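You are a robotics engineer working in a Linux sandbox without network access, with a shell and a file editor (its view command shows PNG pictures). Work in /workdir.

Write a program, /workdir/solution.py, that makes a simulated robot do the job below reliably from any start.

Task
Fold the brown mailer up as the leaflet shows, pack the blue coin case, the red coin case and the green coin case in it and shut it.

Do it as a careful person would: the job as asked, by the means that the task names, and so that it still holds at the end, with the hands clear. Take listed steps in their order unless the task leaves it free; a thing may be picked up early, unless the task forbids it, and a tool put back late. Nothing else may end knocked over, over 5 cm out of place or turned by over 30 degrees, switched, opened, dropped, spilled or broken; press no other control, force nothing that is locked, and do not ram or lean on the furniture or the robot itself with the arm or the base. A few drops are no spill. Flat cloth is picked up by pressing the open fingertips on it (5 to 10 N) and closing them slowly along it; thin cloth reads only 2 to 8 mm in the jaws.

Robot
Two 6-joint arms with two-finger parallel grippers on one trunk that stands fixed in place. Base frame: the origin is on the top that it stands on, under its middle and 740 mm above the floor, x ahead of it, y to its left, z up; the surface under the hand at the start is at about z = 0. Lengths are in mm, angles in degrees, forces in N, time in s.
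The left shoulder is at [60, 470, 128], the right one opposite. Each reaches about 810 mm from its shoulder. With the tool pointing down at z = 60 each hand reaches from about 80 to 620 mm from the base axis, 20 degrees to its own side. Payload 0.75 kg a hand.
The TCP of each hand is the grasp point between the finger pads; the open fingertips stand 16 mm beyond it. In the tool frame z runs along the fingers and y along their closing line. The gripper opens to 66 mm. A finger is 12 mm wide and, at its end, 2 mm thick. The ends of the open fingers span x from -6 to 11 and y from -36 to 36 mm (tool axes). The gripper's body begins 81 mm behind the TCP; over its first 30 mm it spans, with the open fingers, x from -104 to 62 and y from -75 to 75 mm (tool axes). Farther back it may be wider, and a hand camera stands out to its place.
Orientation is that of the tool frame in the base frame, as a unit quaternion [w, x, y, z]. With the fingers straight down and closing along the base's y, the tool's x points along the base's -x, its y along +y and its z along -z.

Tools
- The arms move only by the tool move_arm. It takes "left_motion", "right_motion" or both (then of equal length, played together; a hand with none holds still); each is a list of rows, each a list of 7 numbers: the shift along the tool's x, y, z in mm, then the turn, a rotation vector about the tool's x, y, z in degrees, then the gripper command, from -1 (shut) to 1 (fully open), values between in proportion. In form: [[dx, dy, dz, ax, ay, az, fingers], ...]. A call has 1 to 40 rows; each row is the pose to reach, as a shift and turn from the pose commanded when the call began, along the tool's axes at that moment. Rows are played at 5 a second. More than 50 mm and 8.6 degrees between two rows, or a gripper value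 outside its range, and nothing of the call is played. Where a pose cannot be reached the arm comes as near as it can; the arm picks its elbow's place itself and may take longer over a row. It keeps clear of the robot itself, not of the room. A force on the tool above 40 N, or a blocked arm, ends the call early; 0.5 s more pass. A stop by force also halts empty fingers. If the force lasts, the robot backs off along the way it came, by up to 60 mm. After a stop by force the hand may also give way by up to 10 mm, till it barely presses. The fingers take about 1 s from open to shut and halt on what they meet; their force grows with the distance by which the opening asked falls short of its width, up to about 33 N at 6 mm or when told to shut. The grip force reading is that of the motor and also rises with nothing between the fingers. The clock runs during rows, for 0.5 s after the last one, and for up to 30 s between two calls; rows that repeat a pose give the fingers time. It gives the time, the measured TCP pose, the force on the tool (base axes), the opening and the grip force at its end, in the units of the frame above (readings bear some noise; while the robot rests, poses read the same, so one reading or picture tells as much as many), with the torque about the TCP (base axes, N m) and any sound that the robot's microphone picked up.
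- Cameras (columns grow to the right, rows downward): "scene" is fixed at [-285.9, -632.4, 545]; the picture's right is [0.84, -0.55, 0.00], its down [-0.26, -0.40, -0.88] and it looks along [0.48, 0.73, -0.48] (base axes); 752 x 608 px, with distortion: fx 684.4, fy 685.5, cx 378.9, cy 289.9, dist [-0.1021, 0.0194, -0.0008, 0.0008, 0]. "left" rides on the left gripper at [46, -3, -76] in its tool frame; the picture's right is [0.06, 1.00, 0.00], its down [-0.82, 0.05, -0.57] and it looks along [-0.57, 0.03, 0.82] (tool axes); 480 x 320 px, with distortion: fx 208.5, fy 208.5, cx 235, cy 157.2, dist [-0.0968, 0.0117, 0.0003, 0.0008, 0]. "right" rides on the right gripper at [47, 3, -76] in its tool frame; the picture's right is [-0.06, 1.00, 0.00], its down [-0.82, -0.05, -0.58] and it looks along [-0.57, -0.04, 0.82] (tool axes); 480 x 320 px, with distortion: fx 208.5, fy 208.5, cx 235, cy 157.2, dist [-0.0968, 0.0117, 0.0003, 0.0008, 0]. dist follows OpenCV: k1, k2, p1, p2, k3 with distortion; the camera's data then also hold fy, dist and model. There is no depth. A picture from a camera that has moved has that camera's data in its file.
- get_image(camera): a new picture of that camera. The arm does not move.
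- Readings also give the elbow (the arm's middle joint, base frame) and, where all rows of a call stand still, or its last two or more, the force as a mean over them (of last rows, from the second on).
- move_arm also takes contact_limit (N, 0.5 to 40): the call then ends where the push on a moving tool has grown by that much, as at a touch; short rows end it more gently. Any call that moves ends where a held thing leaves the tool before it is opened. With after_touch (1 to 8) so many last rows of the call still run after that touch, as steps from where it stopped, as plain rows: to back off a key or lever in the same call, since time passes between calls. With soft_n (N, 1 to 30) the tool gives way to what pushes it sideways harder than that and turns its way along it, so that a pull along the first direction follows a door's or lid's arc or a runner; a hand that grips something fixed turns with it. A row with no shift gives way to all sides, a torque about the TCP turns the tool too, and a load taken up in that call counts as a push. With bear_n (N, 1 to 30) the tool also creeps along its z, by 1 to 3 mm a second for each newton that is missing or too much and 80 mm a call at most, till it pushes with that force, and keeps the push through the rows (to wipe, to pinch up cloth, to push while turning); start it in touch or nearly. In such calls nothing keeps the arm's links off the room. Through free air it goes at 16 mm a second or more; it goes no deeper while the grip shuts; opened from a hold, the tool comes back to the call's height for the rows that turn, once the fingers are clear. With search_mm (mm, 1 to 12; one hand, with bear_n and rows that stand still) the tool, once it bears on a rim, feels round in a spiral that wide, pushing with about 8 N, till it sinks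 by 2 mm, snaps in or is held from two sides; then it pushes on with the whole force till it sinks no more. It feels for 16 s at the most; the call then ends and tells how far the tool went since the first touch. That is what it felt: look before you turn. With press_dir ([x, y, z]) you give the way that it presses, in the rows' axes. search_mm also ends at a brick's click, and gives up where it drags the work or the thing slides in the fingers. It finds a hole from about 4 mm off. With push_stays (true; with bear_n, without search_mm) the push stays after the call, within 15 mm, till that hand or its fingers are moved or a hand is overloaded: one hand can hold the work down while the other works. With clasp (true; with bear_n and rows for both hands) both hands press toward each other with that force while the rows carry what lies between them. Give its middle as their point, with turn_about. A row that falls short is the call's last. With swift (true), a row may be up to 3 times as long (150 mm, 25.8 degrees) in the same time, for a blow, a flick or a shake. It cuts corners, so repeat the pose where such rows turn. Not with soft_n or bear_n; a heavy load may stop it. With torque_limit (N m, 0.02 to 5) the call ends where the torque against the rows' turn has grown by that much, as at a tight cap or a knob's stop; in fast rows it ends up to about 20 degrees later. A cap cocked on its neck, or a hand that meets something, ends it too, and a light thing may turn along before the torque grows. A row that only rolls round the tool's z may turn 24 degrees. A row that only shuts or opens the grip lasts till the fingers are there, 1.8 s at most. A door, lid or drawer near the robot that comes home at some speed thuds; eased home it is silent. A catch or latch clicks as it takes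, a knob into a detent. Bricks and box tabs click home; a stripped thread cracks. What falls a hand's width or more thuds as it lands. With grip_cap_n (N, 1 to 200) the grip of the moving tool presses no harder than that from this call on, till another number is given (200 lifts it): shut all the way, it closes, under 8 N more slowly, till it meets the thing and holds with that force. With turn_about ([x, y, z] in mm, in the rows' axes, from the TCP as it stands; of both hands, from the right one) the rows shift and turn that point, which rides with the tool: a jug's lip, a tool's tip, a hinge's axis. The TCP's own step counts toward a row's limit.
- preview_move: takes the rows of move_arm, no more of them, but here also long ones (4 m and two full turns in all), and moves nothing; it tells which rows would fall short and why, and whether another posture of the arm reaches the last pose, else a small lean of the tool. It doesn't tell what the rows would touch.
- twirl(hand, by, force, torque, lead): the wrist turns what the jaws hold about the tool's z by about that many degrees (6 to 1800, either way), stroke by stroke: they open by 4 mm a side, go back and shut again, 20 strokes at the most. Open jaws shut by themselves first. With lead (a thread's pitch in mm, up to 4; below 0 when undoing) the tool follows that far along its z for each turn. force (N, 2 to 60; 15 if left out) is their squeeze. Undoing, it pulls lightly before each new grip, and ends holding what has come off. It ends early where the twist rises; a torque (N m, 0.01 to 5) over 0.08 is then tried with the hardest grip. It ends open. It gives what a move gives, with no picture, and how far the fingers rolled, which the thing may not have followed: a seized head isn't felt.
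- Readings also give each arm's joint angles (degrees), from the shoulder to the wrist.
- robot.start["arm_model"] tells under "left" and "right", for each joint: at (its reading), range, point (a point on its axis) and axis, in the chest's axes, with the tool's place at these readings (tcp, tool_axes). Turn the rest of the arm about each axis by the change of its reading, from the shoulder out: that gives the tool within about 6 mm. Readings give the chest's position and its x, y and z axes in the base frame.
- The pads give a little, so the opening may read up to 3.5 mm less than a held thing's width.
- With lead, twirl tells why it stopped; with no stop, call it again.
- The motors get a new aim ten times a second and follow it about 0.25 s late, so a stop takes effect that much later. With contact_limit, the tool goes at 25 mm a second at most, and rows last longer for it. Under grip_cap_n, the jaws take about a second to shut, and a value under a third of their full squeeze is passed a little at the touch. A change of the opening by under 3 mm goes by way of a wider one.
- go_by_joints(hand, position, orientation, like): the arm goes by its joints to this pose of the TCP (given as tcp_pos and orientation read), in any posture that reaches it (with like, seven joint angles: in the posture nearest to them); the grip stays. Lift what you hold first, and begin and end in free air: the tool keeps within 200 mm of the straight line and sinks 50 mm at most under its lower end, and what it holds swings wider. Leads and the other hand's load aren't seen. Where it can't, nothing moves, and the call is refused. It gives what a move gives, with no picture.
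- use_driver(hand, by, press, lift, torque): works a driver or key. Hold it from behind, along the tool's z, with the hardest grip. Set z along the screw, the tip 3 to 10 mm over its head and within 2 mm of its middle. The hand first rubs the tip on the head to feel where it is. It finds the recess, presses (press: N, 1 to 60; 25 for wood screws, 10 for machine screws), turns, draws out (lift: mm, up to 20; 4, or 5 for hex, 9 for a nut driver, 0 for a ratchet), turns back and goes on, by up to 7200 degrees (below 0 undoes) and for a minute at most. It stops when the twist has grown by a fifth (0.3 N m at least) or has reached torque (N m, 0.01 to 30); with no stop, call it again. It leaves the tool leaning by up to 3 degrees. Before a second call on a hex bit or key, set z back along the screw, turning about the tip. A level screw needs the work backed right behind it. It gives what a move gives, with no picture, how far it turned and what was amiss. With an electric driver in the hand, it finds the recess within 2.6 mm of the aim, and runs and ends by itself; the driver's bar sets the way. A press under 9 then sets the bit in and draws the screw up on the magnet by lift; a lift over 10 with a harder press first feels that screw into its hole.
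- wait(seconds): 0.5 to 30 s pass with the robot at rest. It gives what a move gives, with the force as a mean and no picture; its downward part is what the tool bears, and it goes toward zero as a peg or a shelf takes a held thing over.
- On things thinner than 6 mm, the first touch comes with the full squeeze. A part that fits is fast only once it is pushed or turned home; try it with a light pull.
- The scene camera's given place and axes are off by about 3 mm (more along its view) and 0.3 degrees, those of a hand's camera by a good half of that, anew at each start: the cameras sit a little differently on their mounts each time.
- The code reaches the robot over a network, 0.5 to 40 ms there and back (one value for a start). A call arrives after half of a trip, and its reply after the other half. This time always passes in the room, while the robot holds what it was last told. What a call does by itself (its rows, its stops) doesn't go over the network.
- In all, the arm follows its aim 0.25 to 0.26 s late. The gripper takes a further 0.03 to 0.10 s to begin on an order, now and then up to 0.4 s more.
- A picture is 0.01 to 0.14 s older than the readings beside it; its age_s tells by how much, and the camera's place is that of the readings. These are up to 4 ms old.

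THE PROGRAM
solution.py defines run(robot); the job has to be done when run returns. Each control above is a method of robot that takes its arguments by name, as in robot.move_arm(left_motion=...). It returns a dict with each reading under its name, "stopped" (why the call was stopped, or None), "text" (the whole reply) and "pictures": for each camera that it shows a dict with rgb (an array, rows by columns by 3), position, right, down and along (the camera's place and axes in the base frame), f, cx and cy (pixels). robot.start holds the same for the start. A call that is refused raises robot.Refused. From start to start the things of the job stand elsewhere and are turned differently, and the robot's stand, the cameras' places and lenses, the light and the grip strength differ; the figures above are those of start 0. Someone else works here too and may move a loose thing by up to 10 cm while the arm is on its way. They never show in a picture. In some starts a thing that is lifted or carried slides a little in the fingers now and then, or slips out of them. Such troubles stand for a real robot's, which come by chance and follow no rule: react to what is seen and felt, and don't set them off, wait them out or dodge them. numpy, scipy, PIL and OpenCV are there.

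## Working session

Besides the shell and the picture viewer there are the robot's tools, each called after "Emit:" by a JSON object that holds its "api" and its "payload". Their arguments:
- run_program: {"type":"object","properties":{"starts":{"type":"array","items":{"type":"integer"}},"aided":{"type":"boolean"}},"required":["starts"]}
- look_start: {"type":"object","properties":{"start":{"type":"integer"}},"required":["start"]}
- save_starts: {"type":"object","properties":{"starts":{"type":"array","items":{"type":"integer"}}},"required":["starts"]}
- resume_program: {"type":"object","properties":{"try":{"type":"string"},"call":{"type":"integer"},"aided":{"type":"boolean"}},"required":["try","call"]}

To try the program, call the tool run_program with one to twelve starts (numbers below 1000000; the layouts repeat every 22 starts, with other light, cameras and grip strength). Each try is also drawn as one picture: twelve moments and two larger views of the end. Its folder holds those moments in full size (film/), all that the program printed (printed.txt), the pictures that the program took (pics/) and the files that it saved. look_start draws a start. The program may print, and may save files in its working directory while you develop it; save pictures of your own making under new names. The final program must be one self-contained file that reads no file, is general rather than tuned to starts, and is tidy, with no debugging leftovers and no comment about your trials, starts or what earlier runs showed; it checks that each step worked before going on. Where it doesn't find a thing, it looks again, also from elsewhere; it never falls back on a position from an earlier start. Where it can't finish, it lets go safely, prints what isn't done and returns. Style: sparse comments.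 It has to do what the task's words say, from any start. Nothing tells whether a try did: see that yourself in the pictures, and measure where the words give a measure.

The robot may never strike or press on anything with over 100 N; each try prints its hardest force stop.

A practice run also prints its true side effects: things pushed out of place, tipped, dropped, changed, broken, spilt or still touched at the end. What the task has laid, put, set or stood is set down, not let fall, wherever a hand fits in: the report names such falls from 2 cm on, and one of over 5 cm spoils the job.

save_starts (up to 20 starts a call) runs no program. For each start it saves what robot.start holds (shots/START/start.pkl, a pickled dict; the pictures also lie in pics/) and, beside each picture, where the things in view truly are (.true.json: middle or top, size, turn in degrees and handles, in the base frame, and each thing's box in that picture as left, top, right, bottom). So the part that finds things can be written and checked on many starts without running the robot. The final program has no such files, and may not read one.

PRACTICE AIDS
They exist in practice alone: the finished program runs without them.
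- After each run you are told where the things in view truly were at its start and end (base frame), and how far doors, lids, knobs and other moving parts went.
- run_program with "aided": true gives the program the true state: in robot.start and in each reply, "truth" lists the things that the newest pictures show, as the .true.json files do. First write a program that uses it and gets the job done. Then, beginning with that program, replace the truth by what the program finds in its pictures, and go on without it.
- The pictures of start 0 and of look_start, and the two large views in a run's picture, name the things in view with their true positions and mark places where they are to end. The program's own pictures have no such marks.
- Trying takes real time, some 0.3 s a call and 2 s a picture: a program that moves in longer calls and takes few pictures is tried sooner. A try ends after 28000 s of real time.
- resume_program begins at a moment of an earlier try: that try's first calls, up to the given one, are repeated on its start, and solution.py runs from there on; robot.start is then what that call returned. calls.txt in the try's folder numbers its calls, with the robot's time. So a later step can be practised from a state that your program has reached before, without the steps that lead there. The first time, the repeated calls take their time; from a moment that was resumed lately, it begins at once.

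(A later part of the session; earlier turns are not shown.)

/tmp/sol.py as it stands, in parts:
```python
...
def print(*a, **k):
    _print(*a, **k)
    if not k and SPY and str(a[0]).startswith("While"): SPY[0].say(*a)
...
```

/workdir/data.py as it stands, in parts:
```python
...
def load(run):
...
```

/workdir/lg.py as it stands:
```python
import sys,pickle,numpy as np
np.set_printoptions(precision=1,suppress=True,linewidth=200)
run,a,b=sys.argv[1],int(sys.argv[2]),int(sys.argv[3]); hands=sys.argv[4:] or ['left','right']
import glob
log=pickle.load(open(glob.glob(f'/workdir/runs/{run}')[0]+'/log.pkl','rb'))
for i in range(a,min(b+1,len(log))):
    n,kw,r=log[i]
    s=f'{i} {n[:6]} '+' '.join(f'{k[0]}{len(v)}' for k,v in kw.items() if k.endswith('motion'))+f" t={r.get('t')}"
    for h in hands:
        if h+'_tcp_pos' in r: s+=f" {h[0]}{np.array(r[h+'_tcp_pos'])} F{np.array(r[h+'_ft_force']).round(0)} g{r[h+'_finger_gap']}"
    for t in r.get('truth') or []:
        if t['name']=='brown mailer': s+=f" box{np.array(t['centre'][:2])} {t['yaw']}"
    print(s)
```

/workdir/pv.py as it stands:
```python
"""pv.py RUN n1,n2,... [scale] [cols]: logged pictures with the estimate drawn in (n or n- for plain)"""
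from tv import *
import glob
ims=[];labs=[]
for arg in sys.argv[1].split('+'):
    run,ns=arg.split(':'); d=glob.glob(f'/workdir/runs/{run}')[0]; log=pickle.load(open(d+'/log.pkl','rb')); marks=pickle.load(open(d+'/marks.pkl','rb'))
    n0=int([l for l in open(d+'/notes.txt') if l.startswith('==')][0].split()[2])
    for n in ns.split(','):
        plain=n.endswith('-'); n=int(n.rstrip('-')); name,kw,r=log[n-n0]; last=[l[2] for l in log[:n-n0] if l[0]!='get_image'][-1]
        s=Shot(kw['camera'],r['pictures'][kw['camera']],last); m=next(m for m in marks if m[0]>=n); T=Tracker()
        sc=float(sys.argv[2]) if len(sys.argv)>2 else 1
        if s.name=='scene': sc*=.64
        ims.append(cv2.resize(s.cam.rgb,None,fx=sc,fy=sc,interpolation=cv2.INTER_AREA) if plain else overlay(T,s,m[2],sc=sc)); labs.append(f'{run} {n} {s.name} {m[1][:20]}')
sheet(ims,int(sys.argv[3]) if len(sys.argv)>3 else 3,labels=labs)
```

```bash
cd /workdir && sed -n 1,28p runs/061_start62/notes.txt | cut -c1-300; python3 - <<'E'
import pickle,numpy as np
log=pickle.load(open('runs/061_start62/log.pkl','rb'))
last={}
for i,(n,kw,r) in enumerate(log):
    for t in r.get('truth') or []:
        if 'mailer' in t['name'] or 'centre' not in t: continue
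        c=np.r_[t['centre'],t.get('yaw',0)]
        if t['name'] not in last or np.abs(c-last[t['name']]).max()>2:
            if t['name'] in last or 'tray' in t['name']: print(i,t['name'],c,t.get('size'))
            last[t['name']]=c
E
```

```text
== finding_the_mailer 0 0.0 0
[4] find_box<survey [59 227 -17] d[-3.9 -3.3 -4 ] q=177/0.66  28 -1 -1 14 -7
[6] survey [59 227 -14] d[-4 -2.8 -0.9] q=171/0.67 
[9] survey [64 228 -13] d[0.5 -1.7 -0 ] q=175/0.67 
[11] survey [64 230 -12] d[1.3 -0.4 0.7] q=151/0.63 
      edge -63.0 [-0.8 -0.1  0.   2.4  1.   2.1] [ 0.7 -0.3 -0.   1.  -3.  -0.2]
== freeing_it_of_the_cloth 12 21.0 46
[14] free_of_cloth [63 229 -12] d[0.1 -1.3 0.6] q=190/0.67 
[16]   cloth 0 
== front_wall 16 25.8 58
[18] lay_out<front_wall [64 229 -13] d[0.5 -0.5 0.3] q=160/0.65 
      touch left 1.1 0.5 [0.2 1.7 9.5]
   # 24 stopped in row 4 (left hand): the force on the tool passed its limit at 40 N (the readings are from after the stop); the commanded pose is now the measured one
TROUBLE Stuck('stopped in row 4 (left hand): the force on the tool passed its limit at 40 N (the readings are from after the stop); the commanded pose is now the measured one') front_wall:982 lay_out:962 follow:658 play:656
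[27] trouble [64 229 -13] d[24.5 18.5 0.3] | l miss[0 0 0] F[1 -0 0] g0.1 | r miss[-0.2 -2.8 -0.3] F[-0 -1 -0] g65.9
[37] find_box [41 216 -13] d[2 -1 1.3] q=175/0.62  19 16 17 -6 -16 23 -7 -7 -7 -10 25 -3 -5 -9 -10
[40] lay_out<front_wall [40 216 -13] d[1.4 -0.6 0.9] q=162/0.62 
      touch left 1.4 0.5 [-0.3  1.7  8.7]
[47] lay_out<front_wall [24 204 -13] d[-0.6 -0.3 0.1] q=129/0.65 
      touch right 2.6 -4.0 [1.9 0.9 7.3]
[59] front_wall [22 202 -12] d[-1.7 -0.9 0.8] q=195/0.57 
[66] check<front_wall [23 201 -13] d[-2 -0.9 0.4] front=84 Lfe=-7 Rfe=-7!-3 q=191/0.56  23 17 16
== back_wall 68 98.2 241
[70] to_back_station<back_wall<press_back [23 200 -13] d[-1.4 0.8 0.4] Rfe=-7!-3 q=180/0.69 
[75] to_back_station<back_wall<press_back [58 193 21] d[-2.2 -0.5 1 ] tilt 1 front=89 Rfe=-7!-3 q=99/0.70 
      touch right 1.5 -4.0 [2.2 2.6 7.4]
[96] back_wall<press_back [61 193 22] d[0.3 -1.6 1.6] back=8 front=84 Lfe=-7!-4 Rfe=-7!-4 q=255/0.59 
[104] check<back_wall<press_back [61 194 22] d[1.3 -1.5 1.7] back=80 Lfe=-7!-4 lid=9 Rfe=-7!-4 tuck=2!5 q=245/0.62  36 19 15
0 brown tray [ 460. -130.   15.  -90.] [205.0, 270.0, 30.0]
0 grey goods tray [ 184. -141.    6. -156.] [150.0, 270.0, 12.0]
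15 yellow plug [ 248. -356.    6.    0.] [12.0, 12.0, 46.0]
15 yellow plug [ 202. -356.    6.    0.] [12.0, 12.0, 46.0]
34 yellow plug [ 248. -356.    6.    0.] [12.0, 12.0, 46.0]
34 yellow plug [ 202. -356.    6.    0.] [12.0, 12.0, 46.0]
35 yellow plug [ 248. -356.    6.    0.] [12.0, 12.0, 46.0]
35 yellow plug [ 202. -356.    6.    0.] [12.0, 12.0, 46.0]
36 yellow plug [ 248. -356.    6.    0.] [12.0, 12.0, 46.0]
36 yellow plug [ 202. -356.    6.    0.] [12.0, 12.0, 46.0]
37 yellow plug [ 248. -356.    6.    0.] [12.0, 12.0, 46.0]
37 yellow plug [ 202. -356.    6.    0.] [12.0, 12.0, 46.0]
38 yellow plug [ 248. -356.    6.    0.] [12.0, 12.0, 46.0]
38 yellow plug [ 202. -356.    6.    0.] [12.0, 12.0, 46.0]
124 blue coin case [ 177.  -77.   12. -160.] [84.0, 46.0, 16.0]
124 red coin case [ 203. -158.   12. -168.] [60.0, 44.0, 16.0]
124 green coin case [ 228. -239.   12. -157.] [44.0, 44.0, 16.0]
226 grey goods tray [ 203. -158.    6. -163.] [150.0, 270.0, 12.0]
233 blue coin case [ 179.  -80.   12. -160.] [84.0, 46.0, 16.0]
234 blue coin case [ 126.  136.   82. -120.] [84.0, 46.0, 16.0]
236 blue coin case [ 125.  137.   17. -120.] [84.0, 46.0, 16.0]
237 blue coin case [ 125.  138.   11. -120.] [84.0, 46.0, 16.0]
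245 yellow plug [ 248. -356.    6.    0.] [12.0, 12.0, 46.0]
246 yellow plug [ 202. -356.    6.    0.] [12.0, 12.0, 46.0]
246 yellow plug [ 248. -356.    6.    0.] [12.0, 12.0, 46.0]
247 yellow plug [ 202. -356.    6.    0.] [12.0, 12.0, 46.0]
247 yellow plug [ 248. -356.    6.    0.] [12.0, 12.0, 46.0]
248 red coin case [ 204. -161.   12. -168.] [60.0, 44.0, 16.0]
248 yellow plug [ 202. -356.    6.    0.] [12.0, 12.0, 46.0]
248 yellow plug [ 248. -356.    6.    0.] [12.0, 12.0, 46.0]
249 red coin case [ 172.  111.   83. -120.] [60.0, 44.0, 16.0]
251 red coin case [ 171.  113.   17. -119.] [60.0, 44.0, 16.0]
252 red coin case [ 172.  113.   13. -119.] [60.0, 44.0, 16.0]
253 blue coin case [ 120.  143.   11. -122.] [84.0, 46.0, 16.0]
260 yellow plug [ 202. -356.    6.    0.] [12.0, 12.0, 46.0]
260 yellow plug [ 248. -356.    6.    0.] [12.0, 12.0, 46.0]
261 yellow plug [ 202. -356.    6.    0.] [12.0, 12.0, 46.0]
261 yellow plug [ 248. -356.    6.    0.] [12.0, 12.0, 46.0]
262 yellow plug [ 202. -356.    6.    0.] [12.0, 12.0, 46.0]
263 yellow plug [ 248. -356.    6.    0.] [12.0, 12.0, 46.0]
263 yellow plug [ 202. -356.    6.    0.] [12.0, 12.0, 46.0]
264 green coin case [147. 121.  84. -30.] [44.0, 44.0, 16.0]
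266 green coin case [149. 126.  34. -30.] [44.0, 44.0, 16.0]
267 green coin case [149. 126.  29. -30.] [44.0, 44.0, 16.0]
275 blue coin case [ 123.  141.   11. -122.] [84.0, 46.0, 16.0]
275 green coin case [152. 125.  27. -30.] [44.0, 44.0, 16.0]
278 blue coin case [ 222.  180.   12. -179.] [84.0, 46.0, 16.0]
278 red coin case [ 225.  121.   12. -176.] [60.0, 44.0, 16.0]
278 green coin case [224. 147.  28. -87.] [44.0, 44.0, 16.0]
283 blue coin case [ 219.  181.   11. -178.] [84.0, 46.0, 16.0]
285 blue coin case [ 222.  180.   12. -179.] [84.0, 46.0, 16.0]
300 blue coin case [220. 180.  11. 179.] [84.0, 46.0, 16.0]
300 red coin case [ 221.  121.   11. -178.] [60.0, 44.0, 16.0]
300 green coin case [221. 147.  27. -89.] [44.0, 44.0, 16.0]
307 blue coin case [211. 153.  12. 158.] [84.0, 46.0, 16.0]
307 red coin case [191.  98.  12. 161.] [60.0, 44.0, 16.0]
307 green coin case [ 201.  122.   28. -109.] [44.0, 44.0, 16.0]
319 blue coin case [214. 151.  12. 160.] [84.0, 46.0, 16.0]
319 red coin case [196.  95.  12. 163.] [60.0, 44.0, 16.0]
319 green coin case [ 205.  119.   28. -108.] [44.0, 44.0, 16.0]
```

```bash
cd /workdir && sed -n '/== right_wall/,$p' runs/061_start63/notes.txt | cut -c1-260
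```

```text
== right_wall 132 198.9 402
[134] raise_flap<roll_wall<side_wall<right_wall [130 167 47] d[-7 4.2 -0.3] q=133/0.60 
[139] raise_flap<roll_wall<side_wall<right_wall [130 169 47] d[-7.7 3 0 ] Rfe=96!88 Rinner=5 Router=10 Rtop=6 q=121/0.48 
[142] raise_flap<roll_wall<side_wall<right_wall [130 171 47] d[-7.6 5.7 0 ] Rbe=89!87 Rfe=96!88 Router=88 q=184/0.62  27 8
   # 149 heard: click, click
[153] check<side_wall<right_wall [130 169 47] d[-8.2 4.9 -1.1] Rfe=90 Rinner=101 Router=90 Rtop=79 q=103/0.65  18 3 -0
== left_back_ear 153 225.3 459
[158] take_side<hold_for_left_side<left_back_ear [129 168 47] d[-8.7 4.2 -0.9] q=111/0.70 
[162] take_side<hold_for_left_side<left_back_ear [128 170 47] d[-8.1 3.6 -0.1] Rbe=90!92 q=43/0.71 
[167] ear<left_back_ear [100 153 64] d[-6.9 6.3 -0.5] tilt 1 Rbe=90!92 q=50/0.67 
[172] check<ear<left_back_ear [106 151 64] d[-6.3 4.2 0.2] Lbe=87 Rbe=90!93 Rinner=102!98 | r miss[-2.5 -4.5 0.2] F[-1 -1 4] g8.4 q=144/0.66  23 15 17
== left_front_ear 172 251.7 503
[174] ear<left_front_ear [106 151 64] d[-6 4.3 -0 ] Rbe=90!93 Rinner=102!98 | r miss[-2.4 -4.5 0.1] F[-1 -0 4] g8.4 q=121/0.69 
[179] check<ear<left_front_ear [105 152 64] d[-5.7 4.8 0.2] Lfe=93 Rbe=90!92 Rinner=102!98 | r miss[-2.8 -4.2 0.1] F[0 -1 5] g8.4 q=174/0.62  25 22 23
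== left_wall 179 264.6 529
[181] raise_flap<roll_wall<side_wall<left_wall [105 152 64] d[-6 4.8 0.2] Rbe=90!92 Rinner=102!98 | r miss[-2.8 -4.2 0.1] F[0 -1 4] g8.4 q=163/0.62 
[186] raise_flap<roll_wall<side_wall<left_wall [104 154 65] d[-4.6 4.1 -0.2] Linner=4 Louter=8 Ltop=4 Rinner=102!98 q=170/0.63 
[189] raise_flap<roll_wall<side_wall<left_wall [103 154 64] d[-6.7 4.1 -0.6] tilt 1 Linner=6!13 Louter=85!81 Ltop=7!11 Rinner=102!99 q=173/0.68  31 16
   # 196 heard: click, click
[200] check<side_wall<left_wall [104 155 65] d[-6.2 3.5 -0.4] Lbe=90 Lfe=90 Linner=99 Louter=90 Ltop=80 Rbe=90!92 Rinner=102!99 q=61/0.68  13 -2 -4
== blue_coin_case 201 293.5 582
[207] to_packing<pack [133 123 61] d[-7.3 2.8 -0.5] back=85 Rbe=90!93 Rtop=78!81 q=167/0.69 
[211]   case blue None ([205.0, -269.0, 12.0], 69.0)
[214]   case blue [ 196.5 -266.    69. ] ([205.0, -269.0, 12.0], 69.0)
[216]   case blue [ 197.5 -267.    68. ] ([205.0, -269.0, 12.0], 69.0) 0.78 0.4
      slid -1.9 0.79 44.7
[225] look_inside<pack [132 122 61] d[-8 2.2 -0.2] blue[1 27 11 0 0] Rbe=90!93 Rinner=101!98 Rtop=78!82 | l miss[0.8 -1.4 5 ] F[-1 -1 0] g64.0 | r miss[0.5 -2.4 5.5] F[14 7 1] g65.4 q=163/0.72 
      inside {'blue': 382}
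== red_coin_case 226 330.9 639
[229]   case red [ 131.  -227.5   60. ] ([127.0, -235.0, 12.0], 61.0)
[231]   case red [ 118.5 -231.    60. ] ([127.0, -235.0, 12.0], 61.0) 0.95 0.47
      slid -2.2 0.69 43.0
[240] look_inside<pack [131 122 61] d[-8.6 2.5 -0.2] blue[1 33 11 0 0] lid=7!10 Rbe=90!93 Rinner=101!98 Rtop=78!82 red[ 2 -26 11 0 0] | l miss[1.3 -1.4 5.7] F[-1 -0 0] g64.0 q=144/0.72 
      inside {'blue': 436, 'red': 184}
== green_coin_case 241 358.7 678
[244]   case green [  52.5 -192.    73. ] ([50.0, -200.0, 12.0], 72.0)
[246]   case green [  39.5 -197.5   70. ] ([50.0, -200.0, 12.0], 72.0) 0.87 0.48
      slid 2.3 0.65 43.0
[255] look_inside<pack [131 123 61] d[-8.7 2.6 -0.1] lid=7!10 Rbe=90!93 Rinner=101!98 Rtop=78!82 green[ 1 3 27 -88 0] | l miss[1.5 -1.1 6.1] F[-0 0 -0] g64.0 q=137/0.70 
      inside {'blue': 472, 'red': 163, 'green': 228}
== left_wing 256 383.0 714
[258] take_side<left_wing [132 122 61] d[-8.2 2.4 -0.3] Ltop=80!78 lid=7!10 Rbe=90!94 Rinner=101!98 Rtop=78!82 | l miss[1.5 -1.1 6.1] F[-0 0 -0] g64.0 q=63/0.70 
[262] take_side<left_wing [131 123 61] d[-7.7 2.2 -0.4] lid=7!10 Rinner=102!98 Rtop=78!82 | l miss[1.5 -1.1 6.2] F[0 0 0] g64.0 q=37/0.70 
[267] wing<left_wing [214 151 3] d[-6.2 4 -0.6] Ltop=80!77 Rinner=103!98 Rtop=77!83 q=85/0.66 
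[273] check<wing<left_wing [213 152 4] d[-6.1 4.7 -0.5] back=87 Lwing=100!97 Ltop=80!77 lid=5 Rbe=90!95 Rinner=103!98 Rtop=77!83 q=177/0.70  35 29 31
== right_wing 273 410.8 773
[275] take_side<hold_left_wall<right_wing [212 151 4] d[-7.2 4.1 -0.2] Lwing=100!97 Ltop=80!77 Rbe=90!95 Rinner=103!97 Rtop=77!83 q=95/0.69 
[279] take_side<hold_left_wall<right_wing [212 151 4] d[-7.1 3.8 -0.1] Lwing=100!97 Ltop=80!77 Rbe=90!95 Rinner=103!97 Rtop=77!83 q=52/0.67 
[284] wing<right_wing [212 152 4] d[-6.5 4.5 -0.2] Lwing=100!96 Ltop=80!77 Rbe=90!95 Rtop=77 q=80/0.67 
      weak (171, np.float64(0.37907270187886166))
[292] check<wing<right_wing [212 151 3] d[-0.8 6.2 3.4] back=91!87 Lwing=100!96 Ltop=81!77 lid=11!7 Rbe=90!95 Rinner=95!100 Rwing=12!96 Rtop=85!78 q=58/0.56  5 5 5
== tuck 292 439.5 846
[297] back_the_box<tuck [189 126 -21] d[-5.9 4.1 -0.8] back=91!88 Lwing=99!96 Ltop=80!77 lid=11!6 Rbe=90!95 Rinner=95!101 Rwing=12!96 Rtop=85!78 q=73/0.57 
[303] tuck [189 126 -20] d[-7.3 2.8 -0.3] back=91!89 Lwing=99!96 Ltop=80!77 lid=11!7 Rbe=90!95 Rinner=95!101 Rwing=12!95 Rtop=85!79 q=101/0.50 
TROUBLE Stuck('the left hand did not get hold') tuck:1443 pinch:840
[308] trouble [189 126 -20] d[-7.3 2.8 -0.3] | r miss[-1.4 -1.7 4.9] F[3 10 -2] g50.5
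[318] find_box [190 127 -21] d[-5.6 4.5 -0.7] lid=11!7 Rinner=95!101 Rwing=12!93 Rtop=85!79 tuck=1!23 | r miss[0.3 1.2 5.2] F[-0 -4 -1] g66.1 q=159/0.64  -1 14 14 1 -2 23 24 -1 11 -1 20 0 -5 8 1
[322] back_the_box<tuck [190 127 -21] d[-6.3 4 -1 ] lid=11!8 Rinner=95!101 Rwing=12!94 Rtop=85!79 tuck=1!23 q=72/0.62 
[325] tuck [189 127 -20] d[-7.3 3.8 -0.4] back=91!89 lid=11!7 Rinner=95!101 Rwing=12!94 Rtop=85!78 tuck=1!24 q=106/0.57 
[332] check<tuck [190 126 -20] d[-6.9 4.8 -0.8] lid=8 Rinner=95!101 Rwing=12!94 Rtop=84!79 tuck=52!58 | r miss[-0.4 -1.5 5.2] F[2 7 -3] g50.0 q=108/0.65  20 18 9
== shutting_the_lid 332 507.3 944
[335] lower_lid<shut_lid [190 125 -20] d[-7.2 4.3 0.4] Rinner=95!101 Rwing=12!94 Rtop=84!78 tuck=52!56 | r miss[-0.7 -1.2 5.6] F[2 5 -1] g50.0 q=142/0.66 
[338] lower_lid<shut_lid [191 126 -20] d[-7.1 5.5 -0.3] lid=44!62 Rinner=90!101 Rwing=5!94 Rtop=90!79 tuck=112!102 | r miss[-0.6 -1.4 6.4] F[3 4 -2] g50.0 q=145/0.57 
[349] check<shut_lid [189 126 -20] d[-7.3 4.1 -0.5] Lwing=99!95 lid=88 Rinner=86!101 Rwing=-25!95 Rtop=95!79 tuck=92!88 | r miss[1.1 1.3 6.5] F[0 1 -2] g50.0 q=216/0.69  42 24 22
== end 349 536.8
```

```bash
cd /workdir && python3 lg.py 061_start63 279 293 right; python3 - <<'E'
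import pickle,numpy as np
log=pickle.load(open('/workdir/runs/061_start63/log.pkl','rb'))
for i in range(280,293):
    n,kw,r=log[i]
    print(i,n,kw.get('camera',''),{t['name'][13:]:t['now'] for t in r.get('truth') or [] if 'now' in t and any(k in t['name'] for k in('right','back wall','lid'))})
E
python3 pv.py 061_start63:284,289,290,291 1.3 2
```

```text
279 get_im  t=None box[219. 147.] -86.0
280 move_a r3 t=419.5 r[192.1  68.5  44.4] F[-1. -5. -0.] g34.0 box[219. 147.] -86.0
281 move_a r4 t=420.8 r[174.4  68.1 102.6] F[-0. -2. -5.] g34.0 box[219. 147.] -86.0
282 move_a r11 t=423.7 r[278.2 -44.4 136.6] F[-6. -6. -0.] g0.2 box[219. 147.] -86.0
283 move_a r3 t=424.9 r[298.4 -22.5 117.6] F[-7. -5.  1.] g0.2 box[219. 147.] -86.0
284 get_im  t=None box[219. 147.] -86.0
285 move_a r12 t=428.0 r[263.9  52.6 109. ] F[  2. -12.   4.] g59.3 box[211. 146.] -91.0
286 move_a r6 t=429.7 r[265.   95.6 113. ] F[ -3. -12.   4.] g10.4 box[214. 146.] -90.0
287 wait  t=434.2 r[266.   96.5 113.3] F[ -1. -10.   4.] g10.3 box[215. 147.] -89.0
288 move_a r13 t=437.3 r[257.3  51.3 120. ] F[ 6.  9. -2.] g52.1 box[212. 145.] -91.0
289 move_a r8 t=439.5 r[193.2  48.  192.9] F[ -1. -11.  -4.] g64.9 box[212. 145.] -91.0
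290 get_im  t=None box[212. 145.] -91.0
291 get_im  t=None box[213. 145.] -90.0
292 get_im  t=None box[213. 145.] -90.0
293 move_a r6 t=442.8 r[301.4 -49.9 133.5] F[-2. -0.  2.] g50.5 box[213. 145.] -90.0
280 move_arm  {'right front ear': 89.5, 'right inner wall': 102.4, 'right outer wall': 89.6, 'right wall top': 76.7, 'right back ear': 89.5, 'left lid wing': 99.7}
281 move_arm  {'right wall top': 76.7, 'right front ear': 89.5, 'right inner wall': 102.4, 'right outer wall': 89.6, 'left lid wing': 99.7, 'right lid wing': 2.9}
282 move_arm  {'left lid wing': 99.7, 'right lid wing': 2.9, 'back wall': 86.7, 'lid': 5.2, 'right wall top': 76.7, 'right back ear': 89.5}
283 move_arm  {'right lid wing': 2.9, 'left lid wing': 99.7, 'back wall': 86.7, 'right wall top': 76.7, 'lid': 5.2, 'right back ear': 89.5}
284 get_image right {'right lid wing': 2.9, 'left lid wing': 99.7, 'back wall': 86.7, 'right wall top': 76.7, 'lid': 5.2, 'right back ear': 89.5}
285 move_arm  {'right lid wing': 15.8, 'left lid wing': 99.6, 'right wall top': 84.6, 'right back ear': 89.5, 'lid': 24.6, 'right inner wall': 94.7}
286 move_arm  {'right lid wing': 16.0, 'lid': 14.5, 'left lid wing': 99.5, 'right wall top': 84.6, 'right back ear': 89.5}
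287 wait  {'right lid wing': 16.6, 'lid': 14.6, 'left lid wing': 99.5, 'right wall top': 84.6, 'right back ear': 89.5}
288 move_arm  {'right lid wing': 12.8, 'left lid wing': 99.5, 'right wall top': 84.6, 'lid': 23.6, 'right back ear': 89.5, 'right inner wall': 94.7}
289 move_arm  {'left lid wing': 99.5, 'right lid wing': 12.5, 'back wall': 91.3, 'lid': 10.8, 'right wall top': 84.6}
290 get_image right {'left lid wing': 99.5, 'right lid wing': 12.5, 'back wall': 91.3, 'lid': 10.8, 'right wall top': 84.6}
291 get_image left {'left lid wing': 99.5, 'right lid wing': 12.5, 'back wall': 91.3, 'lid': 10.8, 'right wall top': 84.6}
292 get_image scene {'left lid wing': 99.5, 'right lid wing': 12.5, 'back wall': 91.3, 'lid': 10.8, 'right wall top': 84.6}Traceback (most recent call last):
  File "/workdir/pv.py", line 10, in <module>
    s=Shot(kw['camera'],r['pictures'][kw['camera']],last); m=next(m for m in marks if m[0]>=n); T=Tracker()
           ~~^^^^^^^^^^
KeyError: 'camera'
```

```bash
cd /workdir && python3 pv.py 061_start63:284,290,291,292+061_start62:283,289 1.3 2 || python3 pv.py 061_start63:284,290,291,292 1.3 2; grep -h "wing<right_wing\|wing<left_wing" runs/06[01]*/notes.txt runs/053*/notes.txt | cut -c1-200 | sed 's/\(Rbe\|Rinner\|Rtop\|Ltop\|Linner\|Lbe\|Rfe\|Lfe\|Router\|Louter\)=[0-9!-]* //g' | grep right_wing
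```

```text
[303] wing<right_wing [217 150 4] d[1.3 2.2 0 ] Lwing=100!97 q=79/0.67 
[309] check<wing<right_wing [217 152 3] d[2.7 4.6 -0.3] Rwing=100!97 q=178/0.73  38 33 33
[319] wing<right_wing [218 151 4] d[1 2.2 -0 ] Lwing=100!97 q=77/0.68 
[325] check<wing<right_wing [217 151 2] d[2 3.2 0.2] Rwing=99 q=169/0.71  32 29 29
[295] wing<right_wing [226 151 4] d[1.5 -2.1 -0.1] Lwing=99!96 q=90/0.66 
[301] check<wing<right_wing [226 152 3] d[3.1 -1.4 -1 ] Rwing=99 q=174/0.71  35 33 32
[321] wing<right_wing [226 150 4] d[5.7 0.8 -0.4] q=70/0.64 
[327] check<wing<right_wing [224 151 3] d[4.9 2.6 -0.4] Rwing=99 q=152/0.68  27 22 21
[288] wing<right_wing [215 152 4] d[-3.4 2.1 0.2] q=82/0.67 
[294] check<wing<right_wing [213 153 3] d[-3.7 3.5 0.3] Rwing=99 q=180/0.71  37 32 34
[261] wing<right_wing [221 152 4] d[-4.5 -0.8 -0.1] Lwing=99!96 lid=6!9 q=87/0.64 
[267] check<wing<right_wing [221 153 3] d[-4.2 -0 -0.2] Rwing=98 q=176/0.70  35 31 31
[300] wing<right_wing [232 151 3] d[4.4 -5.1 -0.9] q=87/0.65 
[306] check<wing<right_wing [231 152 1] d[5.1 -3.5 -0.7] Rwing=100!97 q=176/0.75  39 33 33
[337] wing<right_wing [222 151 4] d[-1.2 -0.7 -0.4] Lwing=100!96 q=84/0.64 
[343] check<wing<right_wing [222 150 3] d[-0.2 -0.7 -0.3] Rwing=100!97 q=168/0.70  35 29 29
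[299] wing<right_wing [225 152 4] d[1.8 0.8 0.8] q=84/0.66 
[305] check<wing<right_wing [224 153 2] d[1.8 2.4 0.5] Rwing=98 q=158/0.69  29 25 23
[284] wing<right_wing [212 152 4] d[-6.5 4.5 -0.2] Lwing=100!96 q=80/0.67 
[292] check<wing<right_wing [212 151 3] d[-0.8 6.2 3.4] back=91!87 Lwing=100!96 lid=11!7 Rwing=12!96 q=58/0.56  5 5 5
[303] wing<right_wing [216 148 3] d[-8.2 0.2 0 ] q=91/0.65 
[310] check<wing<right_wing [215 148 2] d[-7.7 1.2 0.3] Rwing=98 q=176/0.74  40 34 36
[339] wing<right_wing [228 149 4] d[-2.1 -2.7 0.6] q=85/0.64 
[346] check<wing<right_wing [229 151 3] d[-0.4 -1.5 0.8] back=91 lid=6 Rwing=99 q=164/0.68  29 26 26
[322] wing<right_wing [219 151 4] d[-1.6 1.4 1.1] q=91/0.70 
[329] check<wing<right_wing [220 152 3] d[-1 1.2 0.4] lid=6 Rwing=99 q=177/0.72  38 34 36
[306] wing<right_wing [224 150 4] d[-0.1 -2 -0.9] lid=6!9 q=74/0.64 
[313] check<wing<right_wing [224 151 3] d[2.4 -2.5 -0.3] lid=6 Rwing=99 q=170/0.69  33 30 30
[353] wing<right_wing [225 152 4] d[-3 -1.7 -0.2] q=90/0.65 
[360] check<wing<right_wing [224 153 3] d[-2.5 -2 0 ] Rwing=99 q=177/0.69  33 29 28Traceback (most recent call last):
  File "/workdir/pv.py", line 10, in <module>
    s=Shot(kw['camera'],r['pictures'][kw['camera']],last); m=next(m for m in marks if m[0]>=n); T=Tracker()
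           ~~^^^^^^^^^^
KeyError: 'camera'
```

View /workdir/v/a.png

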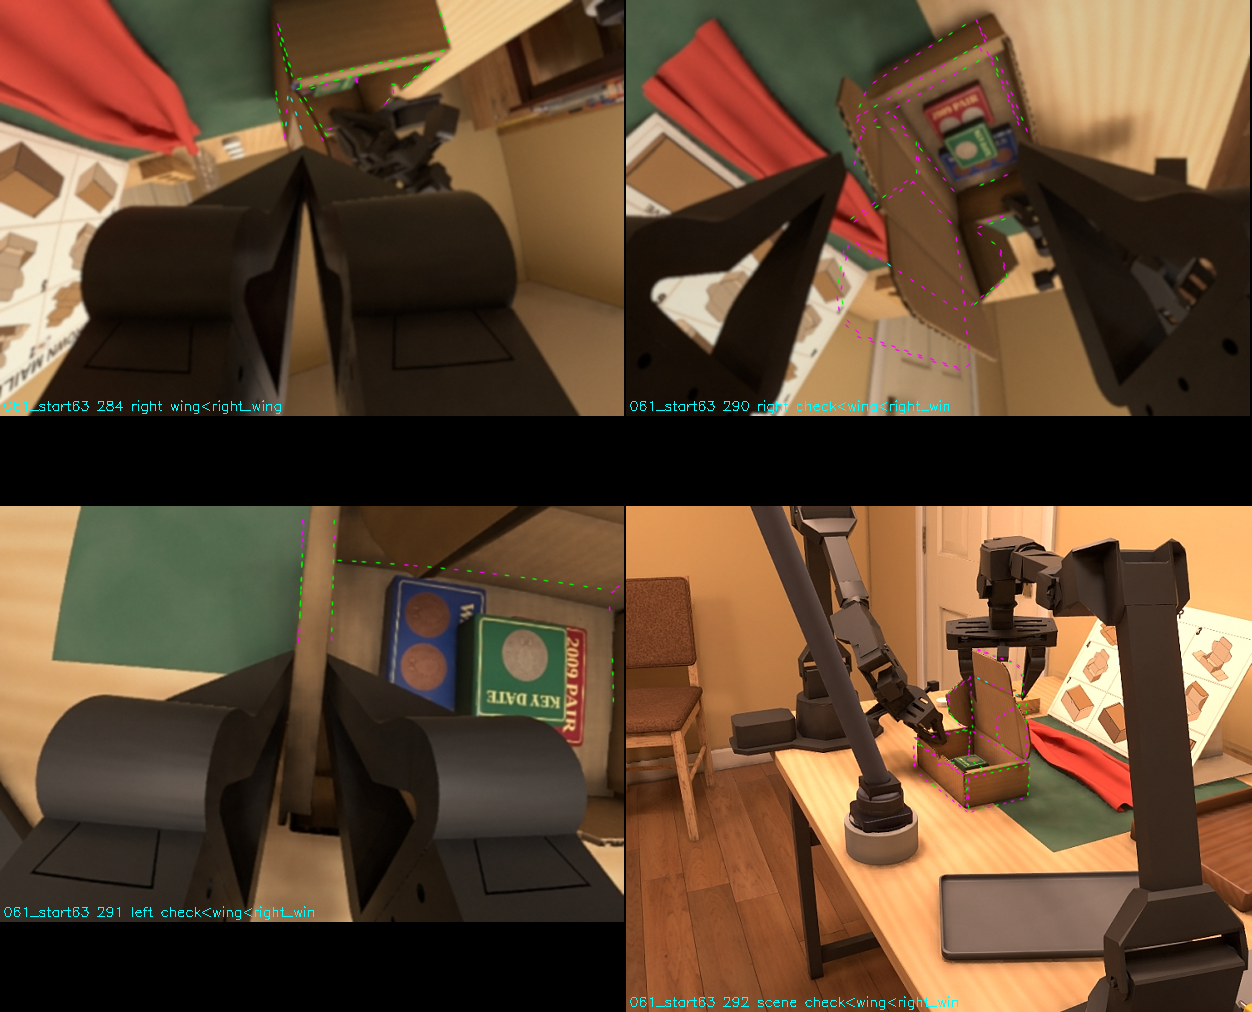

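```bash
cd /workdir && cat > t10.py <<'E'
import pickle,glob,numpy as np,sys
np.set_printoptions(precision=1,suppress=True,linewidth=200)
for d in sorted(glob.glob('runs/05[3-9]*')+glob.glob('runs/06*')):
    try: log=pickle.load(open(d+'/log.pkl','rb'))
    except Exception: continue
    L=[l.split() for l in open(d+'/notes.txt') if l.startswith('==')]; n0=int(L[0][2]); marks={int(l[2])-n0:l[1] for l in L}
    st={}; out=''; tray=[]
    for i,(n,kw,r) in enumerate(log):
        for t in r.get('truth') or []:
            if 'now' in t: st[t['name'][13:]]=t['now']
            if t['name']=='grey goods tray': tray.append(np.r_[t['centre'][:2],t['yaw']])
        if marks.get(i) in('left_back_ear','left_wall','blue_coin_case','left_wing','right_wing','tuck','end'): out+=f" {marks[i][:7]}:{st.get('right wall top',0):.1f}/{st.get('left wall top',0):.1f}"
    if tray:
        x,y,a=tray[0]; c,s=np.cos(np.radians(a)),np.sin(np.radians(a)); P=np.array([(x+u*c-v*s,y+u*s+v*c) for u in(-75,75) for v in(-135,135)]); out+=f" top{P[np.argmax(P[:,1])].round()} mv{(tray[-1]-tray[0])}"
    print(d[5:],out); del log
E
python3 t10.py
```

```text
053_start1  left_ba:78.8/1.0 left_wa:78.9/0.9 blue_co:78.9/80.3 left_wi:78.2/80.3 right_w:77.9/80.3 tuck:79.5/80.6 end:79.5/80.5 top[ 74. -58.] mv[0. 0. 0.]
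053_start24  left_ba:76.2/1.2 left_wa:75.6/1.1 blue_co:75.3/79.3 left_wi:74.5/79.3 right_w:74.5/85.6 tuck:80.4/85.6 end:80.3/84.3 top[273. -59.] mv[0. 0. 0.]
053_start25  left_ba:79.1/1.2 left_wa:79.0/1.1 blue_co:79.0/80.5 top[-14. -63.] mv[0. 0. 0.]
053_start31  left_ba:78.9/1.2 left_wa:78.7/1.2 blue_co:78.7/80.0 left_wi:78.2/80.0 right_w:78.1/82.0 tuck:78.5/82.2 end:78.5/81.6 top[ 10. -76.] mv[0. 0. 0.]
053_start33  left_ba:79.7/0.8 left_wa:79.8/0.7 blue_co:79.8/79.7 left_wi:79.7/79.7 right_w:79.8/82.5 tuck:81.5/82.7 end:81.5/82.3 top[187. -82.] mv[0. 0. 0.]
053_start38  left_ba:79.7/0.6 left_wa:79.7/0.6 blue_co:80.0/80.8 top[188. -82.] mv[0. 0. 0.]
053_start5  top[285. -64.] mv[0. 0. 0.]
053_start7  left_ba:79.0/1.2 left_wa:79.1/1.2 blue_co:79.4/81.6 left_wi:78.8/81.6 right_w:78.4/81.6 tuck:80.8/82.1 end:80.7/81.6 top[ 228. -107.] mv[0. 0. 0.]
054_start24  left_ba:78.6/1.2
055_start24  top[273. -59.] mv[0. 0. 0.]
056_start24  top[273. -59.] mv[0. 0. 0.]
057_start24  top[273. -59.] mv[0. 0. 0.]
058_start24  top[273. -59.] mv[0. 0. 0.]
059_start24  top[273. -59.] mv[0. 0. 0.]
060_start24  left_ba:79.5/1.2 left_wa:78.5/0.9 blue_co:78.2/79.9 top[273. -59.] mv[0. 0. 0.]
061_start44  left_ba:79.1/1.2 left_wa:79.1/1.2 blue_co:79.4/80.9 left_wi:79.0/80.9 right_w:78.3/81.0 tuck:80.1/81.0 end:80.1/80.7 top[  49. -117.] mv[0. 0. 0.]
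061_start47  left_ba:78.6/1.2 left_wa:78.6/1.2 blue_co:78.5/79.8 left_wi:77.7/79.8 right_w:77.7/79.8 tuck:78.5/80.0 end:78.5/79.7 top[-14. -63.] mv[0. 0. 0.]
061_start49  top[285. -64.] mv[0. 0. 0.]
061_start50  left_ba:78.7/1.2 left_wa:78.7/1.2 blue_co:78.6/79.7 top[  16. -106.] mv[0. 0. 0.]
061_start55  left_ba:79.3/1.2 left_wa:78.9/1.2 blue_co:79.1/80.4 left_wi:78.2/80.4 right_w:77.8/81.4 tuck:78.6/81.5 end:78.6/80.7 top[187. -82.] mv[0. 0. 0.]
061_start56  left_ba:79.8/1.2 left_wa:79.8/1.2 blue_co:80.1/80.7 left_wi:79.8/80.7 right_w:79.7/81.8 tuck:81.0/82.1 end:81.0/81.9 top[  9. -77.] mv[0. 0. 0.]
061_start57  left_ba:79.3/0.6 left_wa:79.5/0.6 blue_co:79.6/79.6 left_wi:79.2/79.6 right_w:79.0/82.6 tuck:80.3/82.7 end:80.3/81.9 top[  84. -124.] mv[0. 0. 0.]
061_start58  left_ba:79.5/1.2 left_wa:79.6/1.1 blue_co:79.8/80.3 left_wi:79.6/80.3 right_w:79.5/82.3 tuck:81.0/82.6 end:81.0/82.4 top[256. -58.] mv[0. 0. 0.]
061_start59  left_ba:79.2/1.3 left_wa:79.2/1.1 blue_co:79.3/80.1 left_wi:79.0/80.1 right_w:78.6/82.9 tuck:82.9/83.3 end:82.9/82.9 top[  24. -145.] mv[0. 0. 0.]
061_start61  left_ba:80.9/1.3 left_wa:80.9/1.2 blue_co:81.3/81.4 left_wi:80.9/81.4 right_w:80.7/81.4 tuck:81.3/81.8 end:81.3/81.6 top[ 291. -169.] mv[0. 0. 0.]
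061_start62  left_ba:79.2/0.7 left_wa:79.1/0.7 blue_co:79.3/79.5 left_wi:78.8/79.5 right_w:78.5/81.1 tuck:78.7/81.3 end:78.7/80.3 top[198.  13.] mv[ 19. -17.  -7.]
061_start63  left_ba:78.6/1.3 left_wa:78.4/1.2 blue_co:78.4/80.3 left_wi:77.9/80.3 right_w:77.2/80.3 tuck:84.6/80.7 end:94.7/80.2 top[  34. -112.] mv[0. 0. 0.]
```

```bash
cd /workdir && python3 lg.py 061_start62 18 27 left; python3 lg.py 061_start62 40 48 left; cat > t11.py <<'E'
import pickle,glob,numpy as np,sys
np.set_printoptions(precision=0,suppress=True,linewidth=200)
for d in sorted(glob.glob('runs/06[1-9]*')):
    log=pickle.load(open(d+'/log.pkl','rb'))
    L=[l.split() for l in open(d+'/notes.txt') if l.startswith('==')]; n0=int(L[0][2]); m={l[1]:int(l[2])-n0 for l in L}
    if 'front_wall' not in m: continue
    out=[];prev=None;pb=None
    for i in range(m['front_wall'],m['front_wall']+22):
        n,kw,r=log[i]
        if 'left_tcp_pos' not in r: continue
        p=np.array(r['left_tcp_pos']); b=[np.array(t['centre'][:2]) for t in r.get('truth') or [] if t['name']=='brown mailer']
        if prev is not None and p[2]<22 and prev[2]<22 and np.linalg.norm(p-prev)>6: out.append(f"hand{(p-prev)[:2]} box{b[0]-pb if b and pb is not None else ''} F{np.array(r['left_ft_force'])}")
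        prev=p; pb=b[0] if b else None
    print(d[5:],*out); del log
E
python3 t11.py
```

```text
18 get_im  t=None box[ 63. 230.] -103.0
19 move_a l7 t=31.9 l[ 77.  220.1  24.6] F[-1. -2.  4.] g0.1 box[ 63. 230.] -103.0
20 move_a l1 t=32.6 l[ 77.4 220.4  22.1] F[-0.  0.  4.] g0.1 box[ 63. 230.] -103.0
21 move_a l1 t=33.3 l[ 77.3 220.6  20.9] F[-0. -1.  4.] g0.1 box[ 63. 230.] -103.0
22 move_a l1 t=34.0 l[ 77.5 220.6  20.2] F[ 0.  2. 10.] g0.1 box[ 63. 230.] -103.0
23 move_a l1 t=34.8 l[ 77.4 220.6  20.1] F[-2. -0. 22.] g0.1 box[ 63. 230.] -103.0
24 move_a l4 t=36.0 l[ 52.4 200.9  21.1] F[ 1. -0.  0.] g0.1 box[ 39. 211.] -103.0
25 get_im  t=None box[ 39. 211.] -103.0
26 get_im  t=None box[ 39. 211.] -103.0
27 get_im  t=None box[ 39. 211.] -103.0
40 get_im  t=None box[ 39. 217.] -104.0
41 move_a l7 t=62.5 l[ 56.3 220.1  23.9] F[-0. -0.  4.] g0.1 box[ 39. 217.] -104.0
42 move_a l1 t=63.2 l[ 56.2 219.8  22.6] F[ 0. -1.  4.] g0.1 box[ 39. 217.] -104.0
43 move_a l1 t=63.9 l[ 56.2 220.4  20.8] F[-1.  0.  5.] g0.1 box[ 39. 217.] -104.0
44 move_a l1 t=64.6 l[ 56.3 220.2  20.5] F[-0.  2.  9.] g0.1 box[ 40. 217.] -104.0
45 move_a l1 t=65.4 l[ 56.2 219.9  20.4] F[-1. -3. 19.] g0.1 box[ 40. 217.] -103.0
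46 move_a l2 t=66.3 l[ 41.6 207.4  20.3] F[4. 5. 4.] g0.1 box[ 25. 204.] -103.0
47 get_im  t=None box[ 25. 204.] -103.0
48 move_a l2 t=67.3 l[ 37.8 203.3  28.6] F[ 1.  0. -5.] g0.1 box[ 24. 203.] -103.0
061_start44 hand[-6. 16.] box[-5. 13.] F[  0. -10.   4.]
061_start47 hand[-38.  57.] box[-30.  41.] F[ 2. -9.  9.]
061_start49 hand[-57. -63.] box[-47. -57.] F[ 6. 14. 21.]
061_start50 hand[-35.  48.] box[-29.  37.] F[  1. -10.   5.]
061_start55
061_start56 hand[-76. -33.] box[-68. -31.] F[10. 11. 23.]
061_start57 hand[-82.  32.] box[-65.  20.] F[ 4. -4. 11.] hand[-11.   7.] box[-9.  4.] F[-0. -8.  0.]
061_start58 hand[-44.  -4.] box[-40.  -4.] F[10.  7. 20.]
061_start59 hand[-34.  35.] box[-29.  28.] F[ 4. -7. 12.]
061_start61 hand[-3. 41.] box[-3. 37.] F[  0. -12.  12.]
061_start62 hand[-25. -20.] box[-24. -19.] F[ 1. -0.  0.]
061_start63 hand[-84.  17.] box[-69.   9.] F[ 7.  6. 13.]
```

```bash
cd /workdir && cat t9.py; python3 - <<'E'
import pickle
log=pickle.load(open('runs/061_start58/log.pkl','rb'))
print([(i,l[1]['camera']) for i,l in enumerate(log) if l[0]=='get_image' and (200<i<236)])
log=pickle.load(open('runs/061_start50/log.pkl','rb'))
print([(i,l[1]['camera']) for i,l in enumerate(log) if l[0]=='get_image' and (200<i<236)])
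E
python3 pv.py 061_start58:217-,232-+061_start50:228-,231-,233-,235- 1.3 2
```

```text
from tv import *
import glob
ims=[];labs=[]
def inner(rgb,colour):
    r, g, b = np.moveaxis(cv2.GaussianBlur(rgb.astype(np.float32), (0, 0), .7) + 6, 2, 0)
    if colour == 'blue': return (b > g) & (r < 1.25 * b) & (b > 1.02*g)
    if colour == 'green': return (g > .97*r) & (g > 1.1 * b)
    return (r > 1.45 * g) & (g - b < .27 * (r - g))
for d in sorted(glob.glob('runs/05[3-9]*')):
    log=pickle.load(open(d+'/log.pkl','rb')); marks=pickle.load(open(d+'/marks.pkl','rb'))
    for n,tag,x,est in marks:
        if 'look_inside' in tag:
            name,kw,r=log[n]; last=[l[2] for l in log[:n] if l[0]!='get_image'][-1]
            s=Shot('right',r['pictures']['right'],last); T=Tracker(); T.x=x.copy(); cam=T.placed(s); place=x[PLACE]
            plan = plane(np.arange(-46, 47, 2.), np.arange(-78, 79, 2.), CARD + CASE_HEIGHT)
            grid = plan @ rz(place[2]).T + [*place[:2], 0]
            card=np.median(np.stack([sample(cam,cam.rgb[...,k],grid) for k in range(3)],-1)[np.abs(plan[...,1])>62],0)
            v=CaseView(s,cam); out=''
            for c,vv,fl in (('blue',27,3),('red',-27,3),('green',0,19)):
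                e,tint,pl=v.fit(c,fl,place[:2]+rz(place[2])[:2,:2]@[0,vv],[place[2]],20)
                out+=f' {c} {(sample(cam,coloured(cam.rgb,c),grid)>.5).sum()}/{(sample(cam,coloured(cam.rgb/card*card[0]*CARD_TINT[c],c),grid)>.5).sum()} e={e:.2f}'
            print(d[5:],n,card,out)
[(201, 'right'), (202, 'left'), (205, 'right'), (206, 'scene'), (208, 'right'), (212, 'right'), (217, 'right'), (220, 'right'), (221, 'scene'), (223, 'right'), (227, 'right'), (232, 'right'), (235, 'right')]
[(204, 'right'), (205, 'left'), (208, 'right'), (209, 'scene'), (211, 'right'), (213, 'scene'), (214, 'left'), (215, 'right'), (225, 'left'), (228, 'right'), (229, 'scene'), (231, 'right'), (233, 'scene'), (234, 'left'), (235, 'right')]
```

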